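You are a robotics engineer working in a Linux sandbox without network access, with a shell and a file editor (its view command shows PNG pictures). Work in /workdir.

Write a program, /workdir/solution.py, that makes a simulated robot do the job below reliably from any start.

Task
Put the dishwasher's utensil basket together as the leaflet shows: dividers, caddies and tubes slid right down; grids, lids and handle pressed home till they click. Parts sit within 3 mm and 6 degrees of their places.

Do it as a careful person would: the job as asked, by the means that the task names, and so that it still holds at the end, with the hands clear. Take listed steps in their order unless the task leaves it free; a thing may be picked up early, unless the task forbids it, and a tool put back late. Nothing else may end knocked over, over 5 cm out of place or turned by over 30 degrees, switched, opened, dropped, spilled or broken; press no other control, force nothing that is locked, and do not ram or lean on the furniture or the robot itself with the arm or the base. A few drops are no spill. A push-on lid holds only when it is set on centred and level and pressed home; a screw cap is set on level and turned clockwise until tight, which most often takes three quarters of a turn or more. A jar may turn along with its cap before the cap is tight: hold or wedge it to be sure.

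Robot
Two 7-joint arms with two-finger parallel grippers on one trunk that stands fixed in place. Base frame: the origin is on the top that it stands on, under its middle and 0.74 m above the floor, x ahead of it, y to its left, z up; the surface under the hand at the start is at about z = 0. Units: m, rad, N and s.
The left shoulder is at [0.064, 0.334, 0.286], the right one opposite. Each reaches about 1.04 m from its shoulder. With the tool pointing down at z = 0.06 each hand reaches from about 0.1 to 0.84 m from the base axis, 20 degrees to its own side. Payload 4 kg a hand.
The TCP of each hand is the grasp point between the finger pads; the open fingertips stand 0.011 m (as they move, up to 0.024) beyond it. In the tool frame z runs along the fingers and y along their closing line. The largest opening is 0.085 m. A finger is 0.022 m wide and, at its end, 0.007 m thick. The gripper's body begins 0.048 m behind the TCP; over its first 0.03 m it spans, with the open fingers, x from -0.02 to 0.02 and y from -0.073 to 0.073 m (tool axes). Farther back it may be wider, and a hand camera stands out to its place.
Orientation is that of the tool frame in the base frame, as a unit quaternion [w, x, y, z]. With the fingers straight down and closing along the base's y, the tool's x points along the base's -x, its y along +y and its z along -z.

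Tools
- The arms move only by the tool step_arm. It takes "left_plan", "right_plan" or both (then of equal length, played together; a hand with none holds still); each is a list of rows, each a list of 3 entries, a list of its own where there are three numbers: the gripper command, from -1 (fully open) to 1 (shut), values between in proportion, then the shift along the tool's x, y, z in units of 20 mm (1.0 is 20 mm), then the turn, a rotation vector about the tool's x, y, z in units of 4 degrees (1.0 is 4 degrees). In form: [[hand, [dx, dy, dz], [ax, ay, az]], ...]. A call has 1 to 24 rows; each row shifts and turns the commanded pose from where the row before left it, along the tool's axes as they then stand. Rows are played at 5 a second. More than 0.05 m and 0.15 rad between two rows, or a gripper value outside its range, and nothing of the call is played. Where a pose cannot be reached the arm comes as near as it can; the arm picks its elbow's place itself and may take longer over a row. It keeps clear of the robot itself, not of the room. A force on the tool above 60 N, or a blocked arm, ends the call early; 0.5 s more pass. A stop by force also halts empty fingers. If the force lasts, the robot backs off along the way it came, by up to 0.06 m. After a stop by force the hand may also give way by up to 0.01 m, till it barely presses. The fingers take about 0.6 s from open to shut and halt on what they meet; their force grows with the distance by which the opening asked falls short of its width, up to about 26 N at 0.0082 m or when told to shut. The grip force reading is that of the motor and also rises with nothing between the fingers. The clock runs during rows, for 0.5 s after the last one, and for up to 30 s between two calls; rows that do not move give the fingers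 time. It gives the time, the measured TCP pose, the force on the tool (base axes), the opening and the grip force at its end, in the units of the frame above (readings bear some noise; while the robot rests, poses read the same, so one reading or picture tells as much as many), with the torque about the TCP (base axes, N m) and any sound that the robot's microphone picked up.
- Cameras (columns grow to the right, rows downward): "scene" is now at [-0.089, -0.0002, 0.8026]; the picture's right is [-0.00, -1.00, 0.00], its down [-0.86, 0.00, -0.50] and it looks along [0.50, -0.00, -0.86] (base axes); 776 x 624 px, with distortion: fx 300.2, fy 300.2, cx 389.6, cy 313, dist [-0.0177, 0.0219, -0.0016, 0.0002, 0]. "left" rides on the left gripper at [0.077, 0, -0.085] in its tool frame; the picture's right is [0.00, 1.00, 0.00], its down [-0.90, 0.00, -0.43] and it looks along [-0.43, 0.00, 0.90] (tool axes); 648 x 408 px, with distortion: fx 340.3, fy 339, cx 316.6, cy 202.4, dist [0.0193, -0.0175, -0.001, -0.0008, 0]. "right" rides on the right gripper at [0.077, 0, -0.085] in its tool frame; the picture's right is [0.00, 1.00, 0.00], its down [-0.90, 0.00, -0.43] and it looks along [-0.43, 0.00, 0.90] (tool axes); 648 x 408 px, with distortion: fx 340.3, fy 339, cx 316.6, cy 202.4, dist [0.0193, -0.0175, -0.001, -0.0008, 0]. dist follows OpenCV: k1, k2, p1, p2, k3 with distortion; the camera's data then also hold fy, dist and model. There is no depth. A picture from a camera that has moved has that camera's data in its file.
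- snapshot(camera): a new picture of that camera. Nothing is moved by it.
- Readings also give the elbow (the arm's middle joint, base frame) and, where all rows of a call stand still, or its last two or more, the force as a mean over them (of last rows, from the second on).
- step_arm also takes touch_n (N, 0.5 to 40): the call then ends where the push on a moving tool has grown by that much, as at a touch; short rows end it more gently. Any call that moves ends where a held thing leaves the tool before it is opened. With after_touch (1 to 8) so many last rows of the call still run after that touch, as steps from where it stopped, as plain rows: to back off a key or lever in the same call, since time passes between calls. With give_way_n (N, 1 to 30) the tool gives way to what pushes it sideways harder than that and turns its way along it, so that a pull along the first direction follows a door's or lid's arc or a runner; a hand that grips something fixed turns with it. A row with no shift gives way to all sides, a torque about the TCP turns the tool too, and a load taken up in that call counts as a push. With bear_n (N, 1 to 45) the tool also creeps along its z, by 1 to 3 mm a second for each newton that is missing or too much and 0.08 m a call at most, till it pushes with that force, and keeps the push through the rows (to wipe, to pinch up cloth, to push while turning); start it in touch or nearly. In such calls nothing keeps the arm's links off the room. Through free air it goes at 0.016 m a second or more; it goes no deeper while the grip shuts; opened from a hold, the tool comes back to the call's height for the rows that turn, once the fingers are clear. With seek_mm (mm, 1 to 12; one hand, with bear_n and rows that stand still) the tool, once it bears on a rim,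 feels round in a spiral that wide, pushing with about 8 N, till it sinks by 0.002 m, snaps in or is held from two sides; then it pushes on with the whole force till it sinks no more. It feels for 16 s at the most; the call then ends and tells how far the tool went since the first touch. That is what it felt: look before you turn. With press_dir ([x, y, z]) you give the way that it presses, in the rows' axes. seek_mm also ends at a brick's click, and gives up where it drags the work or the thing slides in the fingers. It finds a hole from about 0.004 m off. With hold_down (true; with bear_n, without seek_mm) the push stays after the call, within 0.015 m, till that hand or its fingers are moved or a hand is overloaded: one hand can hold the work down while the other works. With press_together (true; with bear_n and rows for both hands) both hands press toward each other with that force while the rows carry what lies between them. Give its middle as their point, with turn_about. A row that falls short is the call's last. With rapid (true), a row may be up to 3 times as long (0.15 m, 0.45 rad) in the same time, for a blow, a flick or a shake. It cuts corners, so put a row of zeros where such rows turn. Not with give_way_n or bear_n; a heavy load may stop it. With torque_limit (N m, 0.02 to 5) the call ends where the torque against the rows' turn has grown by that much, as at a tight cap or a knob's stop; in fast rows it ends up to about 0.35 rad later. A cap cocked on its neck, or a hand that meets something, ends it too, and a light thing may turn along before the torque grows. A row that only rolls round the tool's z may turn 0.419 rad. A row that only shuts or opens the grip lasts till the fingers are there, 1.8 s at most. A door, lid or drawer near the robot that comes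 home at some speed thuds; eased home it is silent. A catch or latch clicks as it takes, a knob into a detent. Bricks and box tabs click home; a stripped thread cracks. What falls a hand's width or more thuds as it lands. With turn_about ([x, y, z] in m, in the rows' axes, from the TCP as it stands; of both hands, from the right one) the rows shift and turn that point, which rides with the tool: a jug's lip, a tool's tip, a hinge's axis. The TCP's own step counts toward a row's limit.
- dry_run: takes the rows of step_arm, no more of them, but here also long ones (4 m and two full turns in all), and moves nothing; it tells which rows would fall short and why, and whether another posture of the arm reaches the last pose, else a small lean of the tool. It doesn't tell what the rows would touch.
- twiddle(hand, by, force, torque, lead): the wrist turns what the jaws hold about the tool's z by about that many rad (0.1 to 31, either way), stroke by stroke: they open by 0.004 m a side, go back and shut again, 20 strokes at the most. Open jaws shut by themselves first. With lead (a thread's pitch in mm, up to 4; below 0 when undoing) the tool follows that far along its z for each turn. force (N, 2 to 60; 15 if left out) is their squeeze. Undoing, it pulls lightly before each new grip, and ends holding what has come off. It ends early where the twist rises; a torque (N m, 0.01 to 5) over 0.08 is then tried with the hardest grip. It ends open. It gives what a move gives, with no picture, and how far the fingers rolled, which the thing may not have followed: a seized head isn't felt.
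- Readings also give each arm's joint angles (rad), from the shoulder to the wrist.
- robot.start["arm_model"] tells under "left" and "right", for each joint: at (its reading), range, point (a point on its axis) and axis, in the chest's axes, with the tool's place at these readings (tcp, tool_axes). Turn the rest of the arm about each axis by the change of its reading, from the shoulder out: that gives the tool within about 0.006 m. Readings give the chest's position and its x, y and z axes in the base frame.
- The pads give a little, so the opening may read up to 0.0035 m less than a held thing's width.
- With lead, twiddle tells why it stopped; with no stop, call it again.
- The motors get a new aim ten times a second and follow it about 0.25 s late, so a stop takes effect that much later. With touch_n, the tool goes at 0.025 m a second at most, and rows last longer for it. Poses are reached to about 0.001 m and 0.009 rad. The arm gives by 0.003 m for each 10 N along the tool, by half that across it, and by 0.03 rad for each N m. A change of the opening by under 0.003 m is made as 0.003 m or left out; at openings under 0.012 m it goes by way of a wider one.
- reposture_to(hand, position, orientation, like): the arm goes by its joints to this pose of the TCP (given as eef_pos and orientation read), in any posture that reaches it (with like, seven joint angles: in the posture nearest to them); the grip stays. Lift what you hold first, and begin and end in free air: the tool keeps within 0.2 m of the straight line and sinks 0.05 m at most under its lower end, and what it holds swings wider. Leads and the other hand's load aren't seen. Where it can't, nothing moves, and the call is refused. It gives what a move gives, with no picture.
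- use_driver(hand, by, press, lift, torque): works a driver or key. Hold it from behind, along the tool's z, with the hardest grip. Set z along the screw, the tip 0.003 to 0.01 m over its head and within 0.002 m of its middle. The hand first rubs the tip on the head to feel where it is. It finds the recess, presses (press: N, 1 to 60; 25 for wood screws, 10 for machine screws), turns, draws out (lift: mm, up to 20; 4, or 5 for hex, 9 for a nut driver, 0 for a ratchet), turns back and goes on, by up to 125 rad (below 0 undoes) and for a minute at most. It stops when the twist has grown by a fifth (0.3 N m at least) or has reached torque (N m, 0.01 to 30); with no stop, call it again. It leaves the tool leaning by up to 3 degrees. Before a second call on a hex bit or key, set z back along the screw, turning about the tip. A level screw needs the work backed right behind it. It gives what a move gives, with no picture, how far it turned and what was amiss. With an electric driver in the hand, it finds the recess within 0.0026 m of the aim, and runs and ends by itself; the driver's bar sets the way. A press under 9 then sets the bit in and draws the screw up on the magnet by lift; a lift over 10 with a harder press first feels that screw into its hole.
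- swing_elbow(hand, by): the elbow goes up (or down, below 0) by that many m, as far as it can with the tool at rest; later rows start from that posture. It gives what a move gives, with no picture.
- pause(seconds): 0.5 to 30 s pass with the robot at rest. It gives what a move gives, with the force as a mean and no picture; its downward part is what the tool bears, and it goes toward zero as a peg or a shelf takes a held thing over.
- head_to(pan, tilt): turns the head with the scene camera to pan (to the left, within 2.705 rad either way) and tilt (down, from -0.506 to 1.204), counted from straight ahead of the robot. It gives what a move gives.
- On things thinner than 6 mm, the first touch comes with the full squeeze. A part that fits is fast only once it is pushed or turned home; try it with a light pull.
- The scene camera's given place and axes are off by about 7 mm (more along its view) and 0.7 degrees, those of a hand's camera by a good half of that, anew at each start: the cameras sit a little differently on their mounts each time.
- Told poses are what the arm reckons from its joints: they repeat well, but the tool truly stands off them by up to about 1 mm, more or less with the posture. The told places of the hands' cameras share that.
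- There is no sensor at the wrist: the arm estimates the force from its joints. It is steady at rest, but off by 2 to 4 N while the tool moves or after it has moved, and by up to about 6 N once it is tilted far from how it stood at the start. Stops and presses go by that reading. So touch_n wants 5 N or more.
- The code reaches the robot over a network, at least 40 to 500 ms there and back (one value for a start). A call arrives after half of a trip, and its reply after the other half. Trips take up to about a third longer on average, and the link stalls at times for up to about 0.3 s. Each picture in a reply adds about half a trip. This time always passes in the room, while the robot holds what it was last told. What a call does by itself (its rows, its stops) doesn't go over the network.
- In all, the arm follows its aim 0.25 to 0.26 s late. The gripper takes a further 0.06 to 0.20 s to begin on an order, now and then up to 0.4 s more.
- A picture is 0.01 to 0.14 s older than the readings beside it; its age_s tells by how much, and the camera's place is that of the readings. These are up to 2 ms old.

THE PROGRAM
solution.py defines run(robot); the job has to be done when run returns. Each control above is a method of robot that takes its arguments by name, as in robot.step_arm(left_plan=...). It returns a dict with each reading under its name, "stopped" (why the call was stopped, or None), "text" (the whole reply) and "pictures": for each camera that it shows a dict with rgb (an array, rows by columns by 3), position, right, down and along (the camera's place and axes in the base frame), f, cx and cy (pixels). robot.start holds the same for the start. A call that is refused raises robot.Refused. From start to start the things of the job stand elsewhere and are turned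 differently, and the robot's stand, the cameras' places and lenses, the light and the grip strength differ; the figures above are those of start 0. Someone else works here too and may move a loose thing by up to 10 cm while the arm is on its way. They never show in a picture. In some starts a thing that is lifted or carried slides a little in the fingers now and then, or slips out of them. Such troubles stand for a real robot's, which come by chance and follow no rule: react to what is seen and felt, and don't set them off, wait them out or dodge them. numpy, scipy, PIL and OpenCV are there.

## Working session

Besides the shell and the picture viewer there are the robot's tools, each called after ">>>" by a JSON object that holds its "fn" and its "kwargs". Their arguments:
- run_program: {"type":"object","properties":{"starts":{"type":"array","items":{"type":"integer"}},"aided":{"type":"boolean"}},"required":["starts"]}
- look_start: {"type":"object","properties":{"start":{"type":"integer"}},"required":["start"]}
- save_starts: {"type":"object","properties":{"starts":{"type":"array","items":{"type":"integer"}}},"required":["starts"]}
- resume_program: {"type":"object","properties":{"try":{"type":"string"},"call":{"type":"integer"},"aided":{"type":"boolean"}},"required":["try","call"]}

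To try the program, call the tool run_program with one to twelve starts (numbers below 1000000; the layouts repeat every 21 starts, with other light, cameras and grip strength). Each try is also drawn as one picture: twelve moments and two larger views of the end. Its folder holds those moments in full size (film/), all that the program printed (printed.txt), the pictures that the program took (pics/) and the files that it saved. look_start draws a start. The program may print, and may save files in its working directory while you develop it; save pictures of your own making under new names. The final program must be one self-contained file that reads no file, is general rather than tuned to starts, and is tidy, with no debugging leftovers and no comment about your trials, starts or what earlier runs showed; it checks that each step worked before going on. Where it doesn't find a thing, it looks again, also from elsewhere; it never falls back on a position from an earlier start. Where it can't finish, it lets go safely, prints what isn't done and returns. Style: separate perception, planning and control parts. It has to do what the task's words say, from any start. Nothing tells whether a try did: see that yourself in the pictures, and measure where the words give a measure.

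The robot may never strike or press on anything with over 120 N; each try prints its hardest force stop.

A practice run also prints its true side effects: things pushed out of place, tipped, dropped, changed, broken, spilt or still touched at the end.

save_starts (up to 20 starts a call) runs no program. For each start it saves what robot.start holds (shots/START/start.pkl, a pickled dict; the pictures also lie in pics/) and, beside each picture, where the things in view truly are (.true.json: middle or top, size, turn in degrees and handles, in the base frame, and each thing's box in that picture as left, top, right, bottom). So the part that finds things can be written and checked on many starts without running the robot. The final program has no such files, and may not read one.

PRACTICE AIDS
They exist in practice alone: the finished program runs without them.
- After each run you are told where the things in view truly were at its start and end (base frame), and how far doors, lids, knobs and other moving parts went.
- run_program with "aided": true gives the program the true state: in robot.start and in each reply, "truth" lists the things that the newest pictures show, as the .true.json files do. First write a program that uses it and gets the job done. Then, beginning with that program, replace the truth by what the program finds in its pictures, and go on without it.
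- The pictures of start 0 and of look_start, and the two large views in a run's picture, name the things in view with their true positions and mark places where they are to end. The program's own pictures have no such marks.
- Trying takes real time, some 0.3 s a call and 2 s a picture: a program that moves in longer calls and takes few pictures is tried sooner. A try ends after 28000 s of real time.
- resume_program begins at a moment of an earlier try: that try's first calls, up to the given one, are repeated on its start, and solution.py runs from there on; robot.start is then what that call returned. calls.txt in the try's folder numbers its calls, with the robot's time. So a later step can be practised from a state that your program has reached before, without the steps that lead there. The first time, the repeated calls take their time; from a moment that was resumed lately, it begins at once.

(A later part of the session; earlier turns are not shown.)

```bash
cd /workdir/dev; cat src/c_vision.py src/e_kinematics.py
```

```text
from b_shapes import *  #DEV


# ======================================================================
# Perception: pictures and model fitting
# ======================================================================

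# Spans of warmth, greenness and brightness, all from the logarithms of red, green and blue.
COLOURS = {
    "yellow": ((0.3, 9), (0.14, 9), (0, 9)),
    "orange": ((0.66, 9), (-0.18, 0.16), (0, 9)),
    "teal": ((-9, -0.19), (0.15, 9), (0, 9)),
    "blue": ((-9, -0.26), (-9, 0.07), (0, 9)),
    "brown": ((0.14, 0.62), (-0.15, 0.06), (3.2, 4.6)),
    "white": ((-0.15, 0.15), (-0.06, 0.07), (4.35, 9)),
    "grey": ((-0.2, 0.11), (-0.06, 0.06), (3.6, 9)),
    "dark": ((-0.28, 0.11), (-0.07, 0.07), (3.3, 4.6)),
}
FINEST = 0.6 * MM     # the shapes are no truer than this, however small a pixel is
TINT_AXES = np.array([[0.955, -0.105, -0.85], [-0.585, 1.115, -0.53], [1 / 3, 1 / 3, 1 / 3]], np.float32)


def colour_map(rgb):
    """Warmth, greenness and brightness of each pixel, after taking out the colour cast."""
    smooth = cv2.GaussianBlur(rgb.astype(np.float32), (0, 0), 0.8)
    pixels = cv2.GaussianBlur(smooth, (0, 0), 1.3)[::4, ::4].reshape(-1, 3)
    tints, usual = np.log(pixels[pixels.min(1) > 25]) @ TINT_AXES[:2].T, np.array([0.1, 0.035])
    cast = usual
    for _ in range(8):
        weights = np.exp(-0.5 * (((tints - cast) / (0.05, 0.025)) ** 2).sum(1))
        cast = usual + 0.8 * weights @ (tints - usual) / (weights.sum() + 1)
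    gains = np.exp(np.linalg.solve(TINT_AXES, np.r_[cast, 0]))
    return (np.log(smooth / gains.astype(np.float32) + 10) @ TINT_AXES.T).transpose(2, 0, 1)


class Body:
    """A shape at a pose."""

    def __init__(self, shape, pose):
        self.shape, self.pose = shape, pose

    @property
    def middle(self):
        return apply(self.pose, self.shape.middle)


class View:
    """One picture, with its camera and the robot parts that hide some of it."""

    def __init__(self, picture, mount=np.eye(4), blinds=()):
        self.rgb = np.ascontiguousarray(picture["rgb"])
        axes = squared_up(np.column_stack([picture[key] for key in ("right", "down", "along")]))
        self.told = frame(picture["position"], axes)
        self.pose = self.told @ mount
        self.focal = np.array([picture["f"], picture.get("fy", picture["f"])])
        self.centre = np.array([picture["cx"], picture["cy"]])
        self.distortion = np.array(picture.get("dist", np.zeros(5)), float)
        self.size = np.array(self.rgb.shape[1::-1])
        self.blinds = list(blinds)

    def project(self, points):
        local = ((points - self.pose[:3, 3]) @ self.pose[:3, :3]).astype(np.float32)
        depth = np.maximum(local[..., 2], 1e-3)
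        x, y = (np.clip(local[..., k] / depth, -1.6, 1.6) for k in (0, 1))
        k1, k2, p1, p2, k3 = self.distortion.tolist()
        r = x * x + y * y
        radial = 1 + r * (k1 + r * (k2 + r * k3))
        bent = np.stack([x * radial + 2 * p1 * x * y + p2 * (r + 2 * x * x),
                         y * radial + p1 * (r + 2 * y * y) + 2 * p2 * x * y], -1)
        return bent * self.focal + self.centre

    def slopes(self, points):
        """Change of each point's pixel with its place: N x 2 x 3."""
        axes = self.pose[:3, :3]
        local = (points - self.pose[:3, 3]) @ axes
        depth = local[:, 2, None, None]
        return self.focal[:, None] * (axes.T[:2] - local[:, :2, None] / depth * axes[:, 2]) / depth

    def covers(self, points, margin=3):
        pixels = self.project(points)
        ahead = (points - self.pose[:3, 3]) @ self.pose[:3, 2] > 0.02
        return ahead & np.all((pixels > margin) & (pixels < self.size - 1 - margin), axis=-1)

    def pixel_size(self, point):
        return np.linalg.norm(point - self.pose[:3, 3]) / self.focal[0]

    @cached_property
    def tones(self):
        return cv2.GaussianBlur(np.log(self.rgb.astype(np.float32) + 25), (0, 0), 0.7)

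    @cached_property
    def tints(self):
        return colour_map(self.rgb)

    @lru_cache(maxsize=24)
    def likeness(self, colours):
        """How much each pixel looks like one of these colours, 0 to 1."""
        shares = [[0.5 + 0.5 * np.tanh(np.minimum(values - low, high - values) / softness)
                   for values, (low, high), softness in zip(self.tints, COLOURS[colour], (0.05, 0.025, 0.15))]
                  for colour in colours]
        return np.prod(shares, axis=1).max(0).astype(np.float32)

    @cached_property
    def edge_field(self):
        """Strength and direction of the edge at each pixel, as a vector at twice its angle."""
        dx, dy = (cv2.Sobel(self.tones, cv2.CV_32F, *order, scale=1 / 8) for order in ((1, 0), (0, 1)))
        xx, yy, xy = (dx * dx).sum(2), (dy * dy).sum(2), (dx * dy).sum(2)
        return np.dstack([xx - yy, 2 * xy]) / (xx + yy + 0.07 ** 2)[..., None]

    @cached_property
    def texture(self):
        """How full of edges each pixel's neighbourhood is, 0 to 1."""
        return np.minimum(1, 3 * cv2.GaussianBlur(np.linalg.norm(self.edge_field, axis=2), (0, 0), 3))

    @lru_cache(maxsize=10)
    def guide(self, colours, blur):
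        """Blurred edge field (two channels) and colour likeness, for searching."""
        return cv2.GaussianBlur(np.dstack([self.edge_field, self.likeness(colours)]), (0, 0), max(blur, 0.5))


def sample(image, pixels):
    pixels = pixels.astype(np.float32)
    return cv2.remap(image, pixels[..., 0], pixels[..., 1], cv2.INTER_LINEAR,
                     borderMode=cv2.BORDER_REPLICATE)


def hidden_by(boxes, eye, points, slack):
    """Which points lie more than `slack` behind a box, as seen from the eye."""
    rays = points - eye
    enter, leave = ray_spans(eye, rays, boxes)
    limit = 1 - slack / np.linalg.norm(rays, axis=1, keepdims=True)
    return np.any((enter < leave - 1e-4) & (enter < limit) & (leave > 0), axis=1)


def may_hide(eye, other, body):
    line, to_other = body.middle - eye, other.middle - eye
    nearest = line * np.clip(to_other @ line / (line @ line), 0, 1)
    return np.linalg.norm(to_other - nearest) < other.shape.radius + body.shape.radius


def in_sight(view, body, points, others):
    """Which of the body's own points (in its frame) the view shows."""
    placed = apply(body.pose, points)
    seen = view.covers(placed)
    eye = view.pose[:3, 3]
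    blockers = [(body.pose, body.shape.hull, 8 * MM), (body.pose, body.shape.bars, 0.4 * MM)]
    blockers += [(other.pose, other.shape.hull, 0.8 * MM) for other in others
                 if other is not body and may_hide(eye, other, body)]
    blockers += [(pose, boxes, 0.0) for pose, boxes in view.blinds]
    for pose, boxes, slack in blockers:
        if seen.any():
            into = inverse(pose)
            seen[seen] = ~hidden_by(boxes, apply(into, eye), apply(into, placed[seen]), slack)
    return seen


def thinned(indices, most):
    return indices if len(indices) <= most else np.sort(np.random.default_rng(0).choice(indices, most, False))


class Edges:
    """The edges of a body that one view should show."""

    def __init__(self, view, body, others=(), main_only=False, most=900):
        shape = body.shape
        sight = unit(apply(inverse(body.pose), view.pose[:3, 3]) - shape.points)
        facing = np.einsum("nkj,nj->nk", shape.normals, sight)
        contour = (facing.max(1) > 0) & (facing.min(1) <= 0)
        crease = (facing.min(1) > 0) & shape.main & ~shape.smooth
        across = np.abs((sight * shape.directions).sum(1)) < 0.93
        open_holes = ((np.abs(facing) * shape.outer).max(1) > 0.15) & (not main_only)
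        wanted = (contour | crease) & across & (shape.main | open_holes)
        picked = thinned(np.flatnonzero(wanted), 3 * most)
        picked = picked[in_sight(view, body, shape.points[picked], others)]
        self.index = thinned(picked, most)
        self.view, self.body = view, body
        self.contour = contour[self.index]
        self.locate()
        pixel = view.pixel_size(self.places.mean(0)) if len(self) else FINEST
        self.scale = np.clip(FINEST / pixel, 1, 2)

    def __len__(self):
        return len(self.index)

    def locate(self, pose=None):
        """Places, pixels and outward picture normals of the edge points."""
        pose = self.body.pose if pose is None else pose
        shape, axes = self.body.shape, pose[:3, :3]
        self.places = apply(pose, shape.points[self.index])
        self.pixels = self.view.project(self.places)
        self.slopes = self.view.slopes(self.places)
        along = unit(np.einsum("nij,nj->ni", self.slopes, shape.directions[self.index] @ axes.T))
        outward = np.einsum("nij,nj->ni", self.slopes, shape.normals[self.index].sum(1) @ axes.T)
        across = along[:, ::-1] * (1, -1)
        self.across = across * np.where((across * outward).sum(1) < 0, -1, 1)[:, None]

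    def match(self, reach):
        """Offset (pixels, outward) of the picture's edge from each point; nan where none."""
        if not len(self):
            return np.zeros(0)
        reach = round(2 * reach * self.scale) / 2
        steps = np.arange(-reach - 2, reach + 2.01, 0.5)
        line = self.pixels[:, None] + self.across[:, None] * steps[:, None]
        along = self.across[:, None, ::-1] * (1.2, -1.2)
        profile = sum(sample(self.view.tones, line + k * along) for k in (-1, 0, 1)) / 3
        strength = np.linalg.norm(profile[:, 2:] - profile[:, :-2], axis=2)
        left, mid, right = strength[:, 1:-3], strength[:, 2:-2], strength[:, 3:-1]
        likeness = sample(self.view.likeness(self.body.shape.colours), line)
        falling = (likeness[:, :-6] - likeness[:, 6:]) * self.contour[:, None]
        steps = steps[3:-3]
        merit = (mid >= left) * (mid > right) * (mid > 0.022) * mid / (mid + 0.08)
        merit = merit * np.clip(0.6 + 2 * falling, 0, 1) * np.exp(-0.5 * (steps / reach) ** 2)
        rows, best = np.arange(len(self)), merit.argmax(1)
        left, mid, right = left[rows, best], mid[rows, best], right[rows, best]
        offsets = steps[best] + 0.25 * (right - left) / np.maximum(2 * mid - left - right, 1e-6)
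        return np.where(merit[rows, best] > 0.05, offsets, np.nan)


def face_places(view, body, others=(), most=200):
    shape = body.shape
    sight = unit(apply(inverse(body.pose), view.pose[:3, 3]) - shape.face_points)
    picked = thinned(np.flatnonzero((sight * shape.face_normals).sum(1) > 0.15), 3 * most)
    picked = thinned(picked[in_sight(view, body, shape.face_points[picked], others)], most)
    return apply(body.pose, shape.face_points[picked])


class Play:
    """The freedom of a pose in a fit: a twist about a frame, and its likely size."""

    def __init__(self, about, spread):
        self.about, self.spread, self.twist = about, np.asarray(spread, float), np.zeros(6)

    def motion(self):
        return self.about @ frame(self.twist[:3], rotation(self.twist[3:])) @ inverse(self.about)


def twist_rows(about, places, pulls):
    axes = about[:3, :3]
    return np.hstack([pulls @ axes, np.cross(places - about[:3, 3], pulls) @ axes])


def fit(views, plays, others=(), view_spread=None, mount_spread=None, reaches=(3, 2, 1.5), main_only=False):
    """Moves the bodies (keys of `plays`) onto the edges in the views.

    With `view_spread` (one per view) the cameras may move too, and with `mount_spread`
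    all of them by one common twist, which is returned as a pose.
    """
    starts = {item: item.pose for item in (*plays, *views)}
    own = [Play(np.eye(4), spread) for spread in view_spread or ()]
    mount = [Play(np.eye(4), mount_spread)] if mount_spread is not None else []
    unknowns = [*dict.fromkeys(plays.values()), *own, *mount]
    column = {play: slice(6 * k, 6 * k + 6) for k, play in enumerate(unknowns)}
    stiffness = np.concatenate([play.spread for play in unknowns]) ** -2.0
    for reach in reaches:
        seen = [(k, Edges(view, body, [*others, *plays], main_only))
                for k, view in enumerate(views) for body in plays]
        found = [(k, edges, edges.pixels + edges.across * edges.match(reach)[:, None]) for k, edges in seen]
        for _ in range(4):
            normal = np.diag(stiffness)
            load = -stiffness * np.concatenate([play.twist for play in unknowns])
            for k, edges, targets in found:
                good = ~np.isnan(targets[:, 0])
                if good.sum() < 4:
                    continue
                misses = ((targets - edges.pixels) * edges.across).sum(1)[good]
                pulls = np.einsum("ni,nij->nj", edges.across, edges.slopes)[good]
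                rows = np.zeros((len(misses), len(stiffness)))
                play = plays[edges.body]
                rows[:, column[play]] = twist_rows(play.about, edges.places[good], pulls)
                for camera_play in own[k:k + 1] + mount:
                    rows[:, column[camera_play]] = -twist_rows(edges.view.pose, edges.places[good], pulls)
                weights = 4 / (1 + len(misses) / 80) / (1 + (misses / (0.4 * reach * edges.scale)) ** 2)
                normal += rows.T @ (rows * weights[:, None])
                load += rows.T @ (misses * weights)
            step = np.linalg.solve(normal, load)
            for play in unknowns:
                play.twist = play.twist + step[column[play]]
            for body, play in plays.items():
                body.pose = play.motion() @ starts[body]
            for k, view in enumerate(views):
                view.pose = starts[view]
                for camera_play in mount + own[k:k + 1]:
                    view.pose = view.pose @ camera_play.motion()
            for _, edges, _ in found:
                edges.locate()
    return mount[0].motion() if mount else None


def agreement(views, body, others=(), main_only=False):
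    """Share of the body's edges in sight that the pictures confirm, and their number."""
    seen = [Edges(view, body, others, main_only) for view in views]
    offsets = np.concatenate([edges.match(2.0) / edges.scale for edges in seen])
    return (float(np.nan_to_num(np.exp(-offsets ** 2 / 1.2)).mean()) if len(offsets) else 0.0), len(offsets)


def search(views, body, poses, shifts, step, others=(), main_only=True):
    """Scores each of the poses at each of the shifts, which lie `step` apart."""
    scores = np.zeros((len(poses), len(shifts)))
    shifts = np.asarray(shifts, np.float32)
    others = [other for other in others if other is not body]
    for view in views:
        blur = 0.45 * step / view.pixel_size(body.middle)
        guide = view.guide(body.shape.colours, round(2 * blur) / 2)
        likeness = np.ascontiguousarray(guide[..., 2])
        for row, pose in zip(scores, poses):
            trial = Body(body.shape, pose)
            edges = Edges(view, trial, others, main_only, most=160)
            faces = face_places(view, trial, others, most=80)
            if len(edges) < 10 or not len(faces):
                continue
            moved = view.project(edges.places[:, None] + shifts)
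            nx, ny = edges.across.T
            along = sample(guide, moved)
            line = (nx * nx - ny * ny) @ along[..., 0] + (2 * nx * ny) @ along[..., 1]
            rim = edges.across[:, None] * (1 + blur)
            contrast = edges.contour @ (sample(likeness, moved - rim) - sample(likeness, moved + rim))
            filled = sample(likeness, view.project(faces[:, None] + shifts))
            row += (line + contrast) / (len(edges) + 20) + 0.5 * filled.mean(0)
    return scores / len(views)


def lattice_of(step, *half_spans):
    """All shifts, `step` apart, within the half spans along x, y and z."""
    ticks = [step * np.arange(-round(span / step), round(span / step) + 1) for span in half_spans]
    return np.stack(np.meshgrid(*ticks, indexing="ij"), -1).reshape(-1, len(ticks))
from d_finding import *  #DEV


# ======================================================================
# Planning: the arms' reach
# ======================================================================

DOWN = turn(y=np.pi)


def euler_zyz(matrix):
    tilt = np.arctan2(np.hypot(matrix[0, 2], matrix[1, 2]), matrix[2, 2])
    first = np.arctan2(matrix[1, 2], matrix[0, 2])
    rest = rotation((0, -tilt, 0)) @ rotation((0, 0, -first)) @ matrix
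    last = heading(rest)
    return np.array([first, tilt, last]), np.array([wrap(first + np.pi), -tilt, wrap(last + np.pi)])


class Kinematics:
    """One arm, as a ball shoulder, an elbow and a ball wrist."""

    def __init__(self, model, chest):
        self.at, self.limits = np.array(model["at"]), np.array(model["range"])
        self.points = apply(chest, model["point"])
        self.axes = unit(model["axis"]) @ chest[:3, :3].T
        self.tool = chest @ frame(model["tcp"], squared_up(np.transpose(model["tool_axes"])))
        self.upright, points, axes = self.forward(np.zeros(7))
        self.signs = np.sign(axes.sum(1))
        self.shoulder = np.r_[points[0, :2], points[1, 2]]
        self.upper, self.fore, self.hand = np.diff([*points[1::2, 2], self.upright[2, 3]])

    def forward(self, joints):
        """The tool's pose, and a point on each joint's axis and its direction."""
        carried, points, axes = np.eye(4), [], []
        for point, axis, angle in zip(self.points, self.axes, joints - self.at):
            points.append(apply(carried, point))
            axes.append(carried[:3, :3] @ axis)
            spin = rotation(axis * angle)
            carried = carried @ frame(point - spin @ point, spin)
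        return carried @ self.tool, np.array(points), np.array(axes)

    def postures(self, pose, swivel):
        line = pose[:3, 3] - self.hand * pose[:3, 2] - self.shoulder
        cosine = (line @ line - self.upper ** 2 - self.fore ** 2) / (2 * self.upper * self.fore)
        if not -1 < cosine < np.cos(0.45):
            return
        elbow, bearing = np.arccos(cosine), np.arctan2(line[1], line[0])
        pitch = np.arccos(unit(line)[2]) - np.arctan2(self.fore * np.sin(elbow), self.upper + self.fore * cosine)
        upper = rotation(unit(line) * swivel) @ rotation((0, 0, bearing)) @ rotation((0, pitch, 0))
        shoulder = min(euler_zyz(upper), key=lambda angles: abs(angles[2])) if swivel else (bearing, pitch, 0)
        fore = upper @ rotation((0, elbow, 0))
        for wrist in euler_zyz(fore.T @ pose[:3, :3] @ self.upright[:3, :3].T):
            yield np.r_[shoulder, elbow, wrist] * self.signs

    def room(self, joints):
        """How far the joints are from their limits, the rolling ones counting for half."""
        return np.min(np.minimum(joints - self.limits[:, 0], self.limits[:, 1] - joints) / (2, 1, 2, 1, 2, 1, 2))

    def solve(self, pose, near=None):
        """Joints for the pose with the elbow up, or None; with `near`, only in that posture."""
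        for swivel in (0, 0.3, -0.3):
            for joints in self.postures(pose, swivel):
                like = abs(joints[4]) < 2.0 if near is None else np.abs(joints - near)[4:].max() < 1.2
                if like and self.room(joints) > 0.04:
                    return joints
        return None

    def links(self, joints):
        """The upper arm and forearm as boxes."""
        _, points, axes = self.forward(joints)
        return [(frame(points[k], np.column_stack([axes[k], np.cross(along, axes[k]), along])),
                 block(55, 50, (-45, length / MM + 45))[None])
                for k, length in ((1, self.upper), (3, self.fore))
                for along in [axes[k + 1] * self.signs[k + 1]]]
```

```bash
cd /workdir/dev; cat src/d_finding.py
```

```text
from c_vision import *  #DEV


# ======================================================================
# Perception: finding things
# ======================================================================

RESTING = (4 * MM, 4 * MM, 2 * MM, 0.03, 0.03, 0.08)
STANDING = (3 * MM, 3 * MM, 0.3 * MM, 0.0005, 0.0005, 0.02)
HANGING = (1 * MM, 1 * MM, 0.3 * MM, 0.003, 0.003, 0.02)
REGISTERED = (0.3 * MM,) * 3 + (0.001,) * 3
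CALIBRATED = (0.6 * MM,) * 3 + (0.002,) * 3
UNCALIBRATED = (5 * MM,) * 3 + (0.006,) * 3
LIKELY, SURE, CLEARLY = 0.45, 0.66, 0.06      # qualities of a fit, and a difference between two
STILL = (1.5 * MM, 1.5 * MM, 0.7 * MM, 0.01, 0.01, 0.03)
LYING = (2 * MM,) * 3 + (0.03,) * 3
BOX_FRAME = np.array([point for point in product(np.linspace(0, 1, 7), repeat=3) if np.isin(point, (0, 1)).sum() > 1])


def is_upright(body):
    return body.pose[2, 2] > np.cos(4 * DEG) and body.pose[2, 3] < 8 * MM


def spun(body, vector):
    """The body's pose, turned about its middle."""
    return frame(body.middle) @ turn(*vector) @ frame(-body.middle) @ body.pose


def corners_of(box):
    return np.array([[box[i, 0], box[j, 1], box[k, 2]] for i in (0, 1) for j in (0, 1) for k in (0, 1)])


def resting(shape, tilt=np.eye(4)):
    """The shape tilted and set on the table, its middle over the origin."""
    lowest = min(apply(tilt, corners_of(box))[:, 2].min() for box in shape.hull)
    return shift(*-apply(tilt, shape.middle)[:2], -lowest) @ tilt


def silhouette(view, solids):
    """A mask of the pixels that these (pose, boxes) cover."""
    mask = np.zeros(view.size[::-1], np.uint8)
    for pose, boxes in solids:
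        for box in boxes:
            points = apply(pose, box[0] + BOX_FRAME * (box[1] - box[0]))
            points = points[(points - view.pose[:3, 3]) @ view.pose[:3, 2] > 0.01]
            if len(points):
                cv2.fillConvexPoly(mask, cv2.convexHull((8 * view.project(points)).astype(np.int32)), 1, shift=3)
    return mask.astype(np.float32)


def unexplained(view, known):
    """A mask of the pixels that neither the robot nor a known thing covers."""
    solids = [(body.pose, body.shape.bounds[None]) for body in known if body.shape is not TRAY]
    return 1 - silhouette(view, [*solids, *view.blinds])


def overlap(views, body, others):
    """How well the body's silhouette matches the patch of its colour, 0 to 1."""
    both, either = 0.0, 1.0
    around = body.shape.bounds + np.array([[-12 * MM], [12 * MM]])
    for view in views:
        weight = silhouette(view, [(body.pose, [around])]) * unexplained(view, [o for o in others if o is not body])
        mask, likeness = silhouette(view, [(body.pose, body.shape.hull)]), view.likeness(body.shape.colours)
        both += (weight * mask * likeness).sum()
        either += (weight * np.maximum(mask, likeness)).sum()
    return both / either


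def proposals(views, shape, rest, known, area, count):
    """Places in the area (low and high corner) where the pictures have a patch like the shape."""
    step = np.clip(shape.radius / 8, 5 * MM, 15 * MM)
    xs, ys = (np.arange(low, high, step) for low, high in np.transpose(area))
    cells = np.stack(np.meshgrid(xs, ys, 0.0, indexing="ij"), -1)[:, :, 0]
    inside = apply(rest, shape.face_points)
    around = apply(rest, shape.outline + 3 * step * shape.normals[shape.main].sum(1))
    around = around[box_distance(apply(inverse(rest), around * (1, 1, 0) + UP * np.clip(
        around[:, 2:], inside[:, 2].min(), inside[:, 2].max())), shape.bounds[None]) > 2 * step]
    levels = np.unique(np.quantile(inside[:, 2], [0.15, 0.4, 0.65, 0.9]).round(2))
    volume = np.zeros((len(levels), *cells.shape[:2], 2), np.float32)
    for view in views:
        mask = unexplained(view, known)
        likeness = view.likeness(shape.colours) * (view.texture if shape.perforated else 1)
        layers = cv2.GaussianBlur(np.dstack([likeness * mask, mask]), (0, 0), 2)
        for layer, level in zip(volume, levels):
            layer += sample(layers, view.project(cells + UP * level)) * view.covers(cells + UP * level)[..., None]
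    volume = volume[..., 0] / (volume[..., 1] + 0.3)
    points = np.concatenate([inside, around])
    weights = np.r_[np.full(len(inside), 1 / len(inside)), np.full(len(around), -0.7 / len(around))]
    level_of = np.abs(points[:, 2:] - levels).argmin(1)
    half = int(np.hypot(*points.T[:2]).max() / step) + 2
    heat = np.zeros(cells.shape[:2], np.float32)
    for yaw in range(0, 360, 15):
        kernels = np.zeros((len(levels), 2 * half + 1, 2 * half + 1), np.float32)
        offsets = np.round(apply(turn(z=yaw * DEG), points)[:, :2] / step).astype(int) + half
        np.add.at(kernels, (level_of, *offsets.T), weights)
        heat = np.maximum(heat, sum(cv2.filter2D(layer, -1, kernel, borderType=cv2.BORDER_CONSTANT)
                                    for layer, kernel in zip(volume, kernels)))
    for _ in range(count):
        best = np.unravel_index(heat.argmax(), heat.shape)
        if heat[best] < 0.12:
            return
        HEAT[0] = heat[best]  #LOG
        yield cells[best]
        heat[np.linalg.norm(cells - cells[best], axis=2) < 0.6 * shape.radius] = 0


def best_views(views, body, others, count):
    points = body.shape.face_points[thinned(np.arange(len(body.shape.face_points)), 300)]
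    merits = [in_sight(view, body, points, others).mean() / view.pixel_size(body.middle) for view in views]
    return [views[k] for k in np.argsort(merits)[::-1][:count] if merits[k] > 0.25 * max(merits)]


def share_in_sight(views, body, others):
    """How much of what the best of the views could show of the body it does show."""
    points = body.shape.face_points[thinned(np.arange(len(body.shape.face_points)), 300)]
    eyes = [apply(inverse(body.pose), view.pose[:3, 3]) for view in views]
    return max(in_sight(view, body, points, others).sum() / (1 + (~hidden_by(body.shape.bars, eye, points, 0.4 * MM)).sum())
               for view, eye in zip(views, eyes))


def quality(views, body, others=()):
    """How well the pictures bear out the body's edges and colour, 0 to 1."""
    share, count = agreement(views, body, others)
    fills = [sample(view.likeness(body.shape.colours), view.project(places)[None])[0]
             for view in views for places in [face_places(view, body, others)] if len(places)]
    if not fills:
        return 0.0
    return share * count / (count + 15) * min(1.0, np.concatenate(fills).mean() / (0.35 if body.shape is TUBE else 0.6))


def fit_alone(views, body, others, spread, view_spread, reaches=(3, 2, 1.5), about=None):
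    """Fits one body and tells its quality; the cameras give way for this fit only."""
    poses = [view.pose for view in views]
    play = Play(frame(body.middle) if about is None else about, spread)
    fit(views, {body: play}, others, [view_spread] * len(views), reaches=reaches)
    merit = quality(views, body, others)
    for view, pose in zip(views, poses):
        view.pose = pose
    return merit


def locate(views, shape, poses, span, others, spread=RESTING, view_spread=CALIBRATED, keep=4, most_views=4):
    """The body that fits best within `span` of one of the poses, and its quality."""
    probe = Body(shape, poses[0])
    views = best_views(views, probe, others, most_views)
    if not views:
        return probe, 0.0
    step = max(span / 5, 2 * MM)
    shifts = lattice_of(step, span, span, 0)
    scores = search(views, probe, poses, shifts, step, others)
    tried, results = [], []
    for row in np.argsort(-scores.max(1)):
        if len(tried) == keep or any(gap_between(poses[row], pose)[1] < 25 * DEG for pose in tried):
            continue
        tried.append(poses[row])
        body = Body(shape, frame(shifts[scores[row].argmax()]) @ poses[row])
        for fine in (step / 2, step / 4)[:1 + (step > 4 * MM)]:
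            turned = [spun(body, (0, 0, k * min(fine / shape.radius, 5 * DEG))) for k in range(-2, 3)]
            near = lattice_of(fine, 3 * fine, 3 * fine, 0)
            fine_scores = search(views, body, turned, near, fine, others)
            best_turn, best_shift = np.unravel_index(fine_scores.argmax(), fine_scores.shape)
            body.pose = frame(near[best_shift]) @ turned[best_turn]
        results.append((body, fit_alone(views, body, others, spread, view_spread, (4, 3, 2, 1.5))))
    return max(results, key=lambda result: result[1] + overlap(views, result[0], others))


def check_turn(views, body, others, **options):
    """Tries the body at all turns about its own axis, since several of them look much alike."""
    poses = [body.pose @ turn(z=yaw * DEG) for yaw in range(0, 360, 10 if body.shape is TUBE else 90)]
    return locate(views, body.shape, poses, 6 * MM, others, most_views=5, **options)


def stands_free(body, others):
    """Whether the body keeps out of the other things and out from under the leaflet."""
    def clashes(other):
        local = apply(inverse(other.pose), body.middle)
        if other.shape is body.shape is TRAY:
            return np.linalg.norm(local) < TRAY.radius
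        if other.shape is LEAFLET:
            return local[0] > 0 and abs(local[1]) < 0.21
        inside = box_distance(local[None], other.shape.hull)[0] < 0 or np.linalg.norm(local - other.shape.middle) < 12 * MM
        return inside and TRAY not in (body.shape, other.shape)

    return not any(map(clashes, others))


def area_around(point, reach):
    return np.array([point[:2] - reach, point[:2] + reach])


def find(views, shape, known, area, count, tilt=np.eye(4), yaws=range(0, 360, 10), **options):
    """Up to `count` bodies of the shape that rest in the area and are not known yet."""
    rest, found, doubtful = shift(z=2 * MM * (shape is not BASKET)) @ resting(shape, tilt), [], []
    for place in proposals(views, shape, rest, known, area, 4 + 2 * count):
        poses = [frame(place) @ turn(z=yaw * DEG) @ rest for yaw in yaws]
        body, merit = locate(views, shape, poses, max(0.4 * shape.radius, 16 * MM), [*known, *found], **options)
        if merit > 0.7 * LIKELY and shape in (CADDY, TUBE):
            body, merit = check_turn(views, body, [*known, *found], **options)
        LOG.append((shape.name, np.r_[place[:2], HEAT[0]], merit, body))  #LOG
        if merit > SURE and stands_free(body, [*known, *found]):
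            found.append(body)
        elif merit > LIKELY:
            doubtful.append((merit, body))
        if len(found) == count:
            break
    for _, body in sorted(doubtful, key=lambda item: -item[0]):
        if len(found) < count and stands_free(body, [*known, *found]):
            found.append(body)
    return found


def follow(views, body, others, spread):
    """Where a body is now that has stayed about where it was, and the quality of that."""
    others, near = [other for other in others if other is not body], Body(body.shape, body.pose)
    merit = fit_alone(views, near, others, spread, CALIBRATED, (3, 3, 2, 1.5))
    if merit < SURE:
        poses = [spun(body, (0, 0, yaw * DEG)) for yaw in range(-12, 13, 3)]
        farther, farther_merit = locate(views, body.shape, poses, 14 * MM, others, spread)
        if farther_merit > merit + CLEARLY:
            return farther, farther_merit
    return near, merit


def calibrate(views, basket):
    """How a hand's camera really sits on its mount, from views of the basket; None if they disagree."""
    shifts = lattice_of(2 * MM, 18 * MM, 18 * MM, 14 * MM)
    seen = np.concatenate([shifts[search([view], basket, [basket.pose], shifts, 2 * MM)[0].argmax()]
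                           for view in views])
    rows = np.vstack([np.hstack([np.eye(3)[:, :2], -view.pose[:3, :3]]) for view in views])
    weights = np.ones(len(seen))
    for _ in range(6):
        errors = np.linalg.lstsq(rows * weights[:, None], seen * weights, rcond=None)[0]
        weights = 1 / np.hypot(rows @ errors - seen, 1.5 * MM)
    trial = Body(BASKET, shift(*errors[:2]) @ basket.pose)
    for view in views:
        view.pose = view.told @ frame(errors[2:])
    rest = fit(views, {trial: Play(trial.pose, STANDING)}, view_spread=[REGISTERED] * len(views),
               mount_spread=(3 * MM,) * 3 + (0.01,) * 3, reaches=(3, 3, 2, 1.5, 1.5))
    if np.mean([agreement([view], trial)[0] for view in views]) < 0.62:
        return None
    basket.pose = trial.pose
    return frame(errors[2:]) @ rest


def register(views, basket, others):
    """Moves the basket as the first view shows it, and the other cameras till they agree; tells how well they do."""
    shifts = lattice_of(1 * MM, 4 * MM, 4 * MM, 0)
    seen = [shifts[sum(search([view], basket, [basket.pose], shifts, 1 * MM, others, main_only)[0]
                       for main_only in (True, False)).argmax()] for view in views]
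    basket.pose = frame(seen[0]) @ basket.pose
    for view, offset in zip(views, seen):
        view.pose = frame(seen[0] - offset) @ view.pose
    fit(views, {basket: Play(basket.pose, STANDING)}, others, work_spreads(views))
    return agreement(views, basket, others)[0]


def work_spreads(views):
    """How far the working hand's camera and the ones that look on may be off."""
    return [(0.4 * MM,) * 3 + (0.002,) * 3] + [(1 * MM,) * 3 + (0.004,) * 3] * (len(views) - 1)


def turn_basket_right(views, basket):
    """Puts the side with the tubes' channels where the views of the long walls show it."""
    def match(pose):
        offsets = []
        for view in views:
            edges = Edges(view, Body(BASKET, pose), most=4000)
            x, y, z = BASKET.points[edges.index].T
            near_side = y * apply(inverse(pose), view.pose[:3, 3])[1] > 0
            at_channels = (np.abs(np.abs(x) - 52 * MM) < 15 * MM) & (np.abs(y) > 41 * MM) & (z < 62 * MM)
            offsets += list(edges.match(2.0)[near_side & at_channels])
        MATCH.append((np.nan_to_num(np.exp(-np.square(offsets) / 0.8)).mean(), len(offsets)))  #LOG
        return np.nan_to_num(np.exp(-np.square(offsets) / 0.8)).sum() / (len(offsets) + 1)

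    views = [view for view in views if abs(unit(view.pose[:3, 3] - basket.middle) @ basket.pose[:3, 1]) > 0.38]
    basket.pose = max(basket.pose, basket.pose @ turn(z=np.pi), key=match)


def see_in_hand(views, part, held, others):
    """Finds how the part lies between the pads, where it may have slid or turned; tells the quality."""
    tool, rest = views[0].tool, [other for other in others if other is not part]

    def fitted(pose, doubt=CLEARLY):
        trial = Body(part.shape, pose)
        merit = fit_alone(views, trial, rest, in_hand_spread(part), CALIBRATED, (3, 3, 2), tool)
        return merit + agreement(views, trial, rest, True)[0] - doubt, merit, trial.pose

    def searched(pose, angles, step, span):
        trial = Body(part.shape, pose)
        poses = [spun(trial, tool[:3, 1] * angle * DEG) for angle in angles]
        shifts = lattice_of(step, span, 0, span) @ tool[:3, :3].T
        scores = sum(search(views, trial, poses, shifts, step, rest, main_only) for main_only in (True, False))
        best_pose, best_shift = np.unravel_index(scores.argmax(), scores.shape)
        return frame(shifts[best_shift]) @ poses[best_pose]

    def fitted_near(pose):
        return fitted(searched(pose, range(-16, 17, 2), 1.5 * MM, 13.5 * MM))

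    results = [fitted(tool @ held, doubt=0), fitted_near(tool @ held)]
    if max(merit for _, merit, _ in results) < LIKELY + 0.1:
        results += [fitted_near(searched(tool @ held, range(first, first + 45, 5), 4 * MM, 48 * MM))
                    for first in range(-90, 90, 45)]
    _, merit, part.pose = max(results, key=lambda result: result[0])
    return merit


def see_in_seat(views, part, home, others):
    """Finds how the part stands in its seat, where it may not be right down; tells the quality."""
    results, rest = [], [other for other in others if other is not part]
    for height in np.arange(0, 10, 3) * MM:
        trial = Body(part.shape, shift(z=height) @ home)
        merit = fit_alone(views, trial, rest, (1 * MM, 1 * MM, 1.5 * MM) + (0.02,) * 3, REGISTERED)
        results.append((merit + agreement(views, trial, rest, True)[0], merit, trial.pose))
    _, merit, part.pose = max(results, key=lambda result: result[0])
    return merit


def between_pads(body, held, before):
    """A pose in the tool frame with only what flat pads allow: a slide along them and a turn about their line."""
    motion = held @ inverse(before)
    return held if body.shape is TUBE else frame(motion[:3, 3] * (1, 0, 1)) @ turn(y=rotation_vector(motion)[1]) @ before


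def in_hand_spread(part):
    return 3 * MM, 0.6 * MM, 3 * MM, 0.005, 0.05, 0.05 if part.shape is TUBE else 0.007


# ======================================================================
# Perception: parts that have fallen and lie anyhow
# ======================================================================

ADRIFT = (6 * MM,) * 3 + (0.15,) * 3


def skin_of(shape, count=120):
    """Points spread evenly over the shape's convex hull, from its middle, and their normals."""
    hull = ConvexHull(shape.outline - shape.middle)
    first, second, third = hull.points[hull.simplices].transpose(1, 0, 2)
    areas = np.cumsum(np.linalg.norm(np.cross(second - first, third - first), axis=1))
    ticks = np.arange(count) + 0.5
    facet = np.searchsorted(areas, ticks * areas[-1] / count)
    out, across = np.sqrt(ticks * 0.7549 % 1)[:, None], (ticks * 0.5698 % 1)[:, None]
    points = first[facet] + out * (second - first)[facet] + out * across * (third - second)[facet]
    return points.astype(np.float32), hull.equations[facet, :3].astype(np.float32)


def creamier(view, basket):
    """For each pixel, 0 to 1, how much warmer than the basket's rim the brightest things around it are."""
    rim = apply(basket.pose, BASKET.face_points[BASKET.face_points[:, 2] > BASKET.bounds[1, 2] - 0.1 * MM])
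    rim = rim[view.covers(rim)]
    if not len(rim):
        return 0.0
    weights = np.exp(8 * (view.tints[2] - 5)) * view.likeness(("white",)) + 1e-4
    warmth = cv2.GaussianBlur(weights * view.tints[0], (0, 0), 2.5) / cv2.GaussianBlur(weights, (0, 0), 2.5)
    return np.clip((warmth - np.quantile(sample(warmth, view.project(rim)[None]), 0.35) - 0.012) / 0.05, 0, 1)


def evidence(view, shape, known):
    """For each pixel, from -1 to 1, how much it speaks for a part of that shape that isn't known yet."""
    def beyond(bodies):
        return cv2.erode(unexplained(view, bodies), np.ones((7, 7)))

    likeness = view.likeness(shape.colours) * (view.texture if shape.perforated else 1)
    patch = cv2.morphologyEx(likeness, cv2.MORPH_CLOSE, cv2.getStructuringElement(cv2.MORPH_ELLIPSE, (15, 15)))
    basket = next(body for body in known if body.shape.name == BASKET.name)
    seated = [Body(piece, basket.pose @ pose) for piece, pose in basket.shape.pieces]
    telling = beyond([body for body in known if body.shape is LEAFLET or body.shape.colours[0] in shape.colours])
    if shape is DIVIDER:
        telling *= beyond([body for body in seated if body.shape is DIVIDER])
        patch *= np.maximum(beyond([basket]), creamier(view, basket))
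    elif "dark" in shape.colours:
        telling *= np.maximum(beyond([basket]), 1 - beyond([body for body in seated if body.shape is not DIVIDER]))
        patch *= np.clip(2 - 6 * cv2.GaussianBlur(view.likeness(("yellow", "blue", "teal")), (0, 0), 6), 0, 1)
    return np.clip(3 * patch - 1, 0, 1) * telling - np.clip(1 - 3 * patch, 0, 1) * (0.25 + 0.75 * unexplained(view, known))


class Swarm:
    """Many guesses at a part's pose, which are bettered by how their silhouettes cover its patches."""

    def __init__(self, views, shape, known, area):
        size = int(40000 * np.prod(area[1] - area[0]))
        self.views, self.shape, self.random = views, shape, np.random.default_rng(0)
        self.points, self.normals = skin_of(shape)
        self.maps = [evidence(view, shape, known) for view in views]
        self.middles = self.random.uniform([*area[0], 0], [*area[1], 0.14], (size, 3))
        self.axes = Rotation.random(size, 0).as_matrix()

    def scores(self, middles, axes, blur):
        turned = axes.astype(np.float32).transpose(0, 2, 1)
        points, normals = self.points @ turned, self.normals @ turned
        middles[:, 2] = np.maximum(middles[:, 2], -points[..., 2].min(1))
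        points, total = points + middles[:, None].astype(np.float32), 0.0
        for view, image in zip(self.views, self.maps):
            sight = view.pose[:3, 3].astype(np.float32) - points
            areas = np.maximum((sight * normals).sum(2), 0) / (sight * sight).sum(2) ** 1.5
            image = np.pad(cv2.GaussianBlur(image, (0, 0), blur)[1:-1, 1:-1], 1)
            total = total + (areas * sample(image, view.project(points))).mean(1)
        return total * 4 * 0.33 ** 2 / len(self.views)

    def settle(self, size=100, brood=12, rounds=22):
        """The poses at which the best guesses end up, the best first, and its score."""
        batches = [slice(first, first + 5000) for first in range(0, len(self.middles), 5000)]
        scores = np.concatenate([self.scores(self.middles[batch], self.axes[batch], 6) for batch in batches])
        chosen = np.argsort(-scores)[:size]
        middles, axes, rows = self.middles[chosen], self.axes[chosen], np.arange(size)
        for step in np.geomspace(1, 0.07, rounds):
            noise = step * self.random.normal(size=(size, brood, 6)) * (np.arange(brood) > 0)[:, None]
            tried_middles = (middles[:, None] + 12 * MM * noise[..., :3]).reshape(-1, 3)
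            turns = Rotation.from_rotvec(0.4 * noise[..., 3:].reshape(-1, 3)).as_matrix()
            tried_axes = turns @ np.repeat(axes, brood, axis=0)
            scores = self.scores(tried_middles, tried_axes, 2 + 4 * step).reshape(size, brood)
            best = rows * brood + scores.argmax(1)
            middles, axes = tried_middles[best], tried_axes[best]
        order = np.argsort(-scores.max(1))
        return [frame(middles[k], axes[k]) @ frame(-self.shape.middle) for k in order], scores.max()

    def support(self, body, others):
        """The mean evidence at the places where the views should show the body."""
        places = [face_places(view, body, others) for view in self.views]
        values = [sample(image, view.project(seen)[None])[0]
                  for view, image, seen in zip(self.views, self.maps, places) if len(seen)]
        return np.concatenate(values).mean() if values else 0.0

    def rule_out(self, body):
        for view, image in zip(self.views, self.maps):
            covered = cv2.dilate(silhouette(view, [(body.pose, body.shape.bounds[None])]), np.ones((9, 9)))
            image[(covered > 0) & (image > 0)] = 0


def look_alikes(shape):
    """Turns after which the shape has much the same silhouette."""
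    if shape is TUBE:
        upside_down = shift(z=shape.bounds[1, 2]) @ turn(x=np.pi)
        return [way @ turn(z=yaw * DEG) for way in (np.eye(4), upside_down) for yaw in range(0, 360, 45)]
    sides = shape.bounds[1] - shape.bounds[0]
    turns = [axes for axes in Rotation.create_group("O").as_matrix().round()
             if np.abs(np.log(np.abs(axes) @ sides / sides)).max() < 0.25 and (shape is CADDY or axes[:, 0].sum() > 0)]
    return [frame(shape.middle, axes) @ frame(-shape.middle) for axes in turns]


def distinct(shape, poses):
    """The poses in which the shape fills another space than in any before them."""
    seen = []
    for pose in poses:
        corners = apply(pose, corners_of(shape.bounds))
        if all(np.linalg.norm(corners[:, None] - other, axis=2).min(1).mean() > 0.25 * shape.radius for other in seen):
            seen.append(corners)
            yield pose


def find_seated(views, shape, home, others):
    """The body that has fallen into its seat by itself, in a list; an empty one if none has."""
    body = Body(shape, home)
    seeing = best_views(views, body, others, 4)
    return [body] if seeing and fit_alone(seeing, body, others, LYING, CALIBRATED) > LIKELY + 0.05 and stands_free(body, others) else []


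def fit_tumbled(views, shape, pose, others):
    """Fits a body whose pose is known only roughly, first by its outline; gives it with its merit."""
    body = Body(shape, pose)
    for step in (3 * MM, 1.5 * MM):
        poses = [spun(body, vector * step / shape.radius) for vector in (np.zeros(3), *np.eye(3), *-np.eye(3))]
        shifts = lattice_of(step, 2 * step, 2 * step, 2 * step)
        scores = search(views, body, poses, shifts, step, others)
        best_pose, best_shift = np.unravel_index(scores.argmax(), scores.shape)
        body.pose = frame(shifts[best_shift]) @ poses[best_pose]
    fit(views, {body: Play(frame(body.middle), ADRIFT)}, others, reaches=(6, 4, 3), main_only=True)
    return body, fit_alone(views, body, others, LYING, CALIBRATED)


def find_tumbled(views, shape, known, area, count):
    """Up to `count` bodies of the shape that lie in the area and are not known yet."""
    swarm, found = Swarm(views, shape, known, area), []
    for _ in range(count + 3):
        poses, score = swarm.settle()
        others, results = [*known, *found], []
        seeing = best_views(views, Body(shape, poses[0]), others, 4)
        if score < 0.08 or not seeing:
            break
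        for pose in islice(distinct(shape, poses), 3):
            results += [fit_tumbled(seeing, shape, pose @ way, others) for way in look_alikes(shape)]
            body, merit = max(results, key=lambda result: result[1] + overlap(seeing, result[0], others))
            if merit > SURE:
                break
        LOG.append((swarm.support(body, others), poses, results))  #LOG
        note("  tumbled", shape.name, round(score, 2), round(swarm.support(body, others), 2), round(merit, 2), np.round(body.middle, 3), round(np.degrees(np.arccos(body.pose[2, 2]))), off_truth(body))  #LOG
        is_real = merit > LIKELY and swarm.support(body, others) > 0.25
        found += [body] if is_real else []
        if len(found) == count:
            break
        swarm.rule_out(body if is_real else Body(shape, poses[0]))
    return found
LOG=[];HEAT=[0];MATCH=[];note=off_truth=lambda *a: None  #LOG
```

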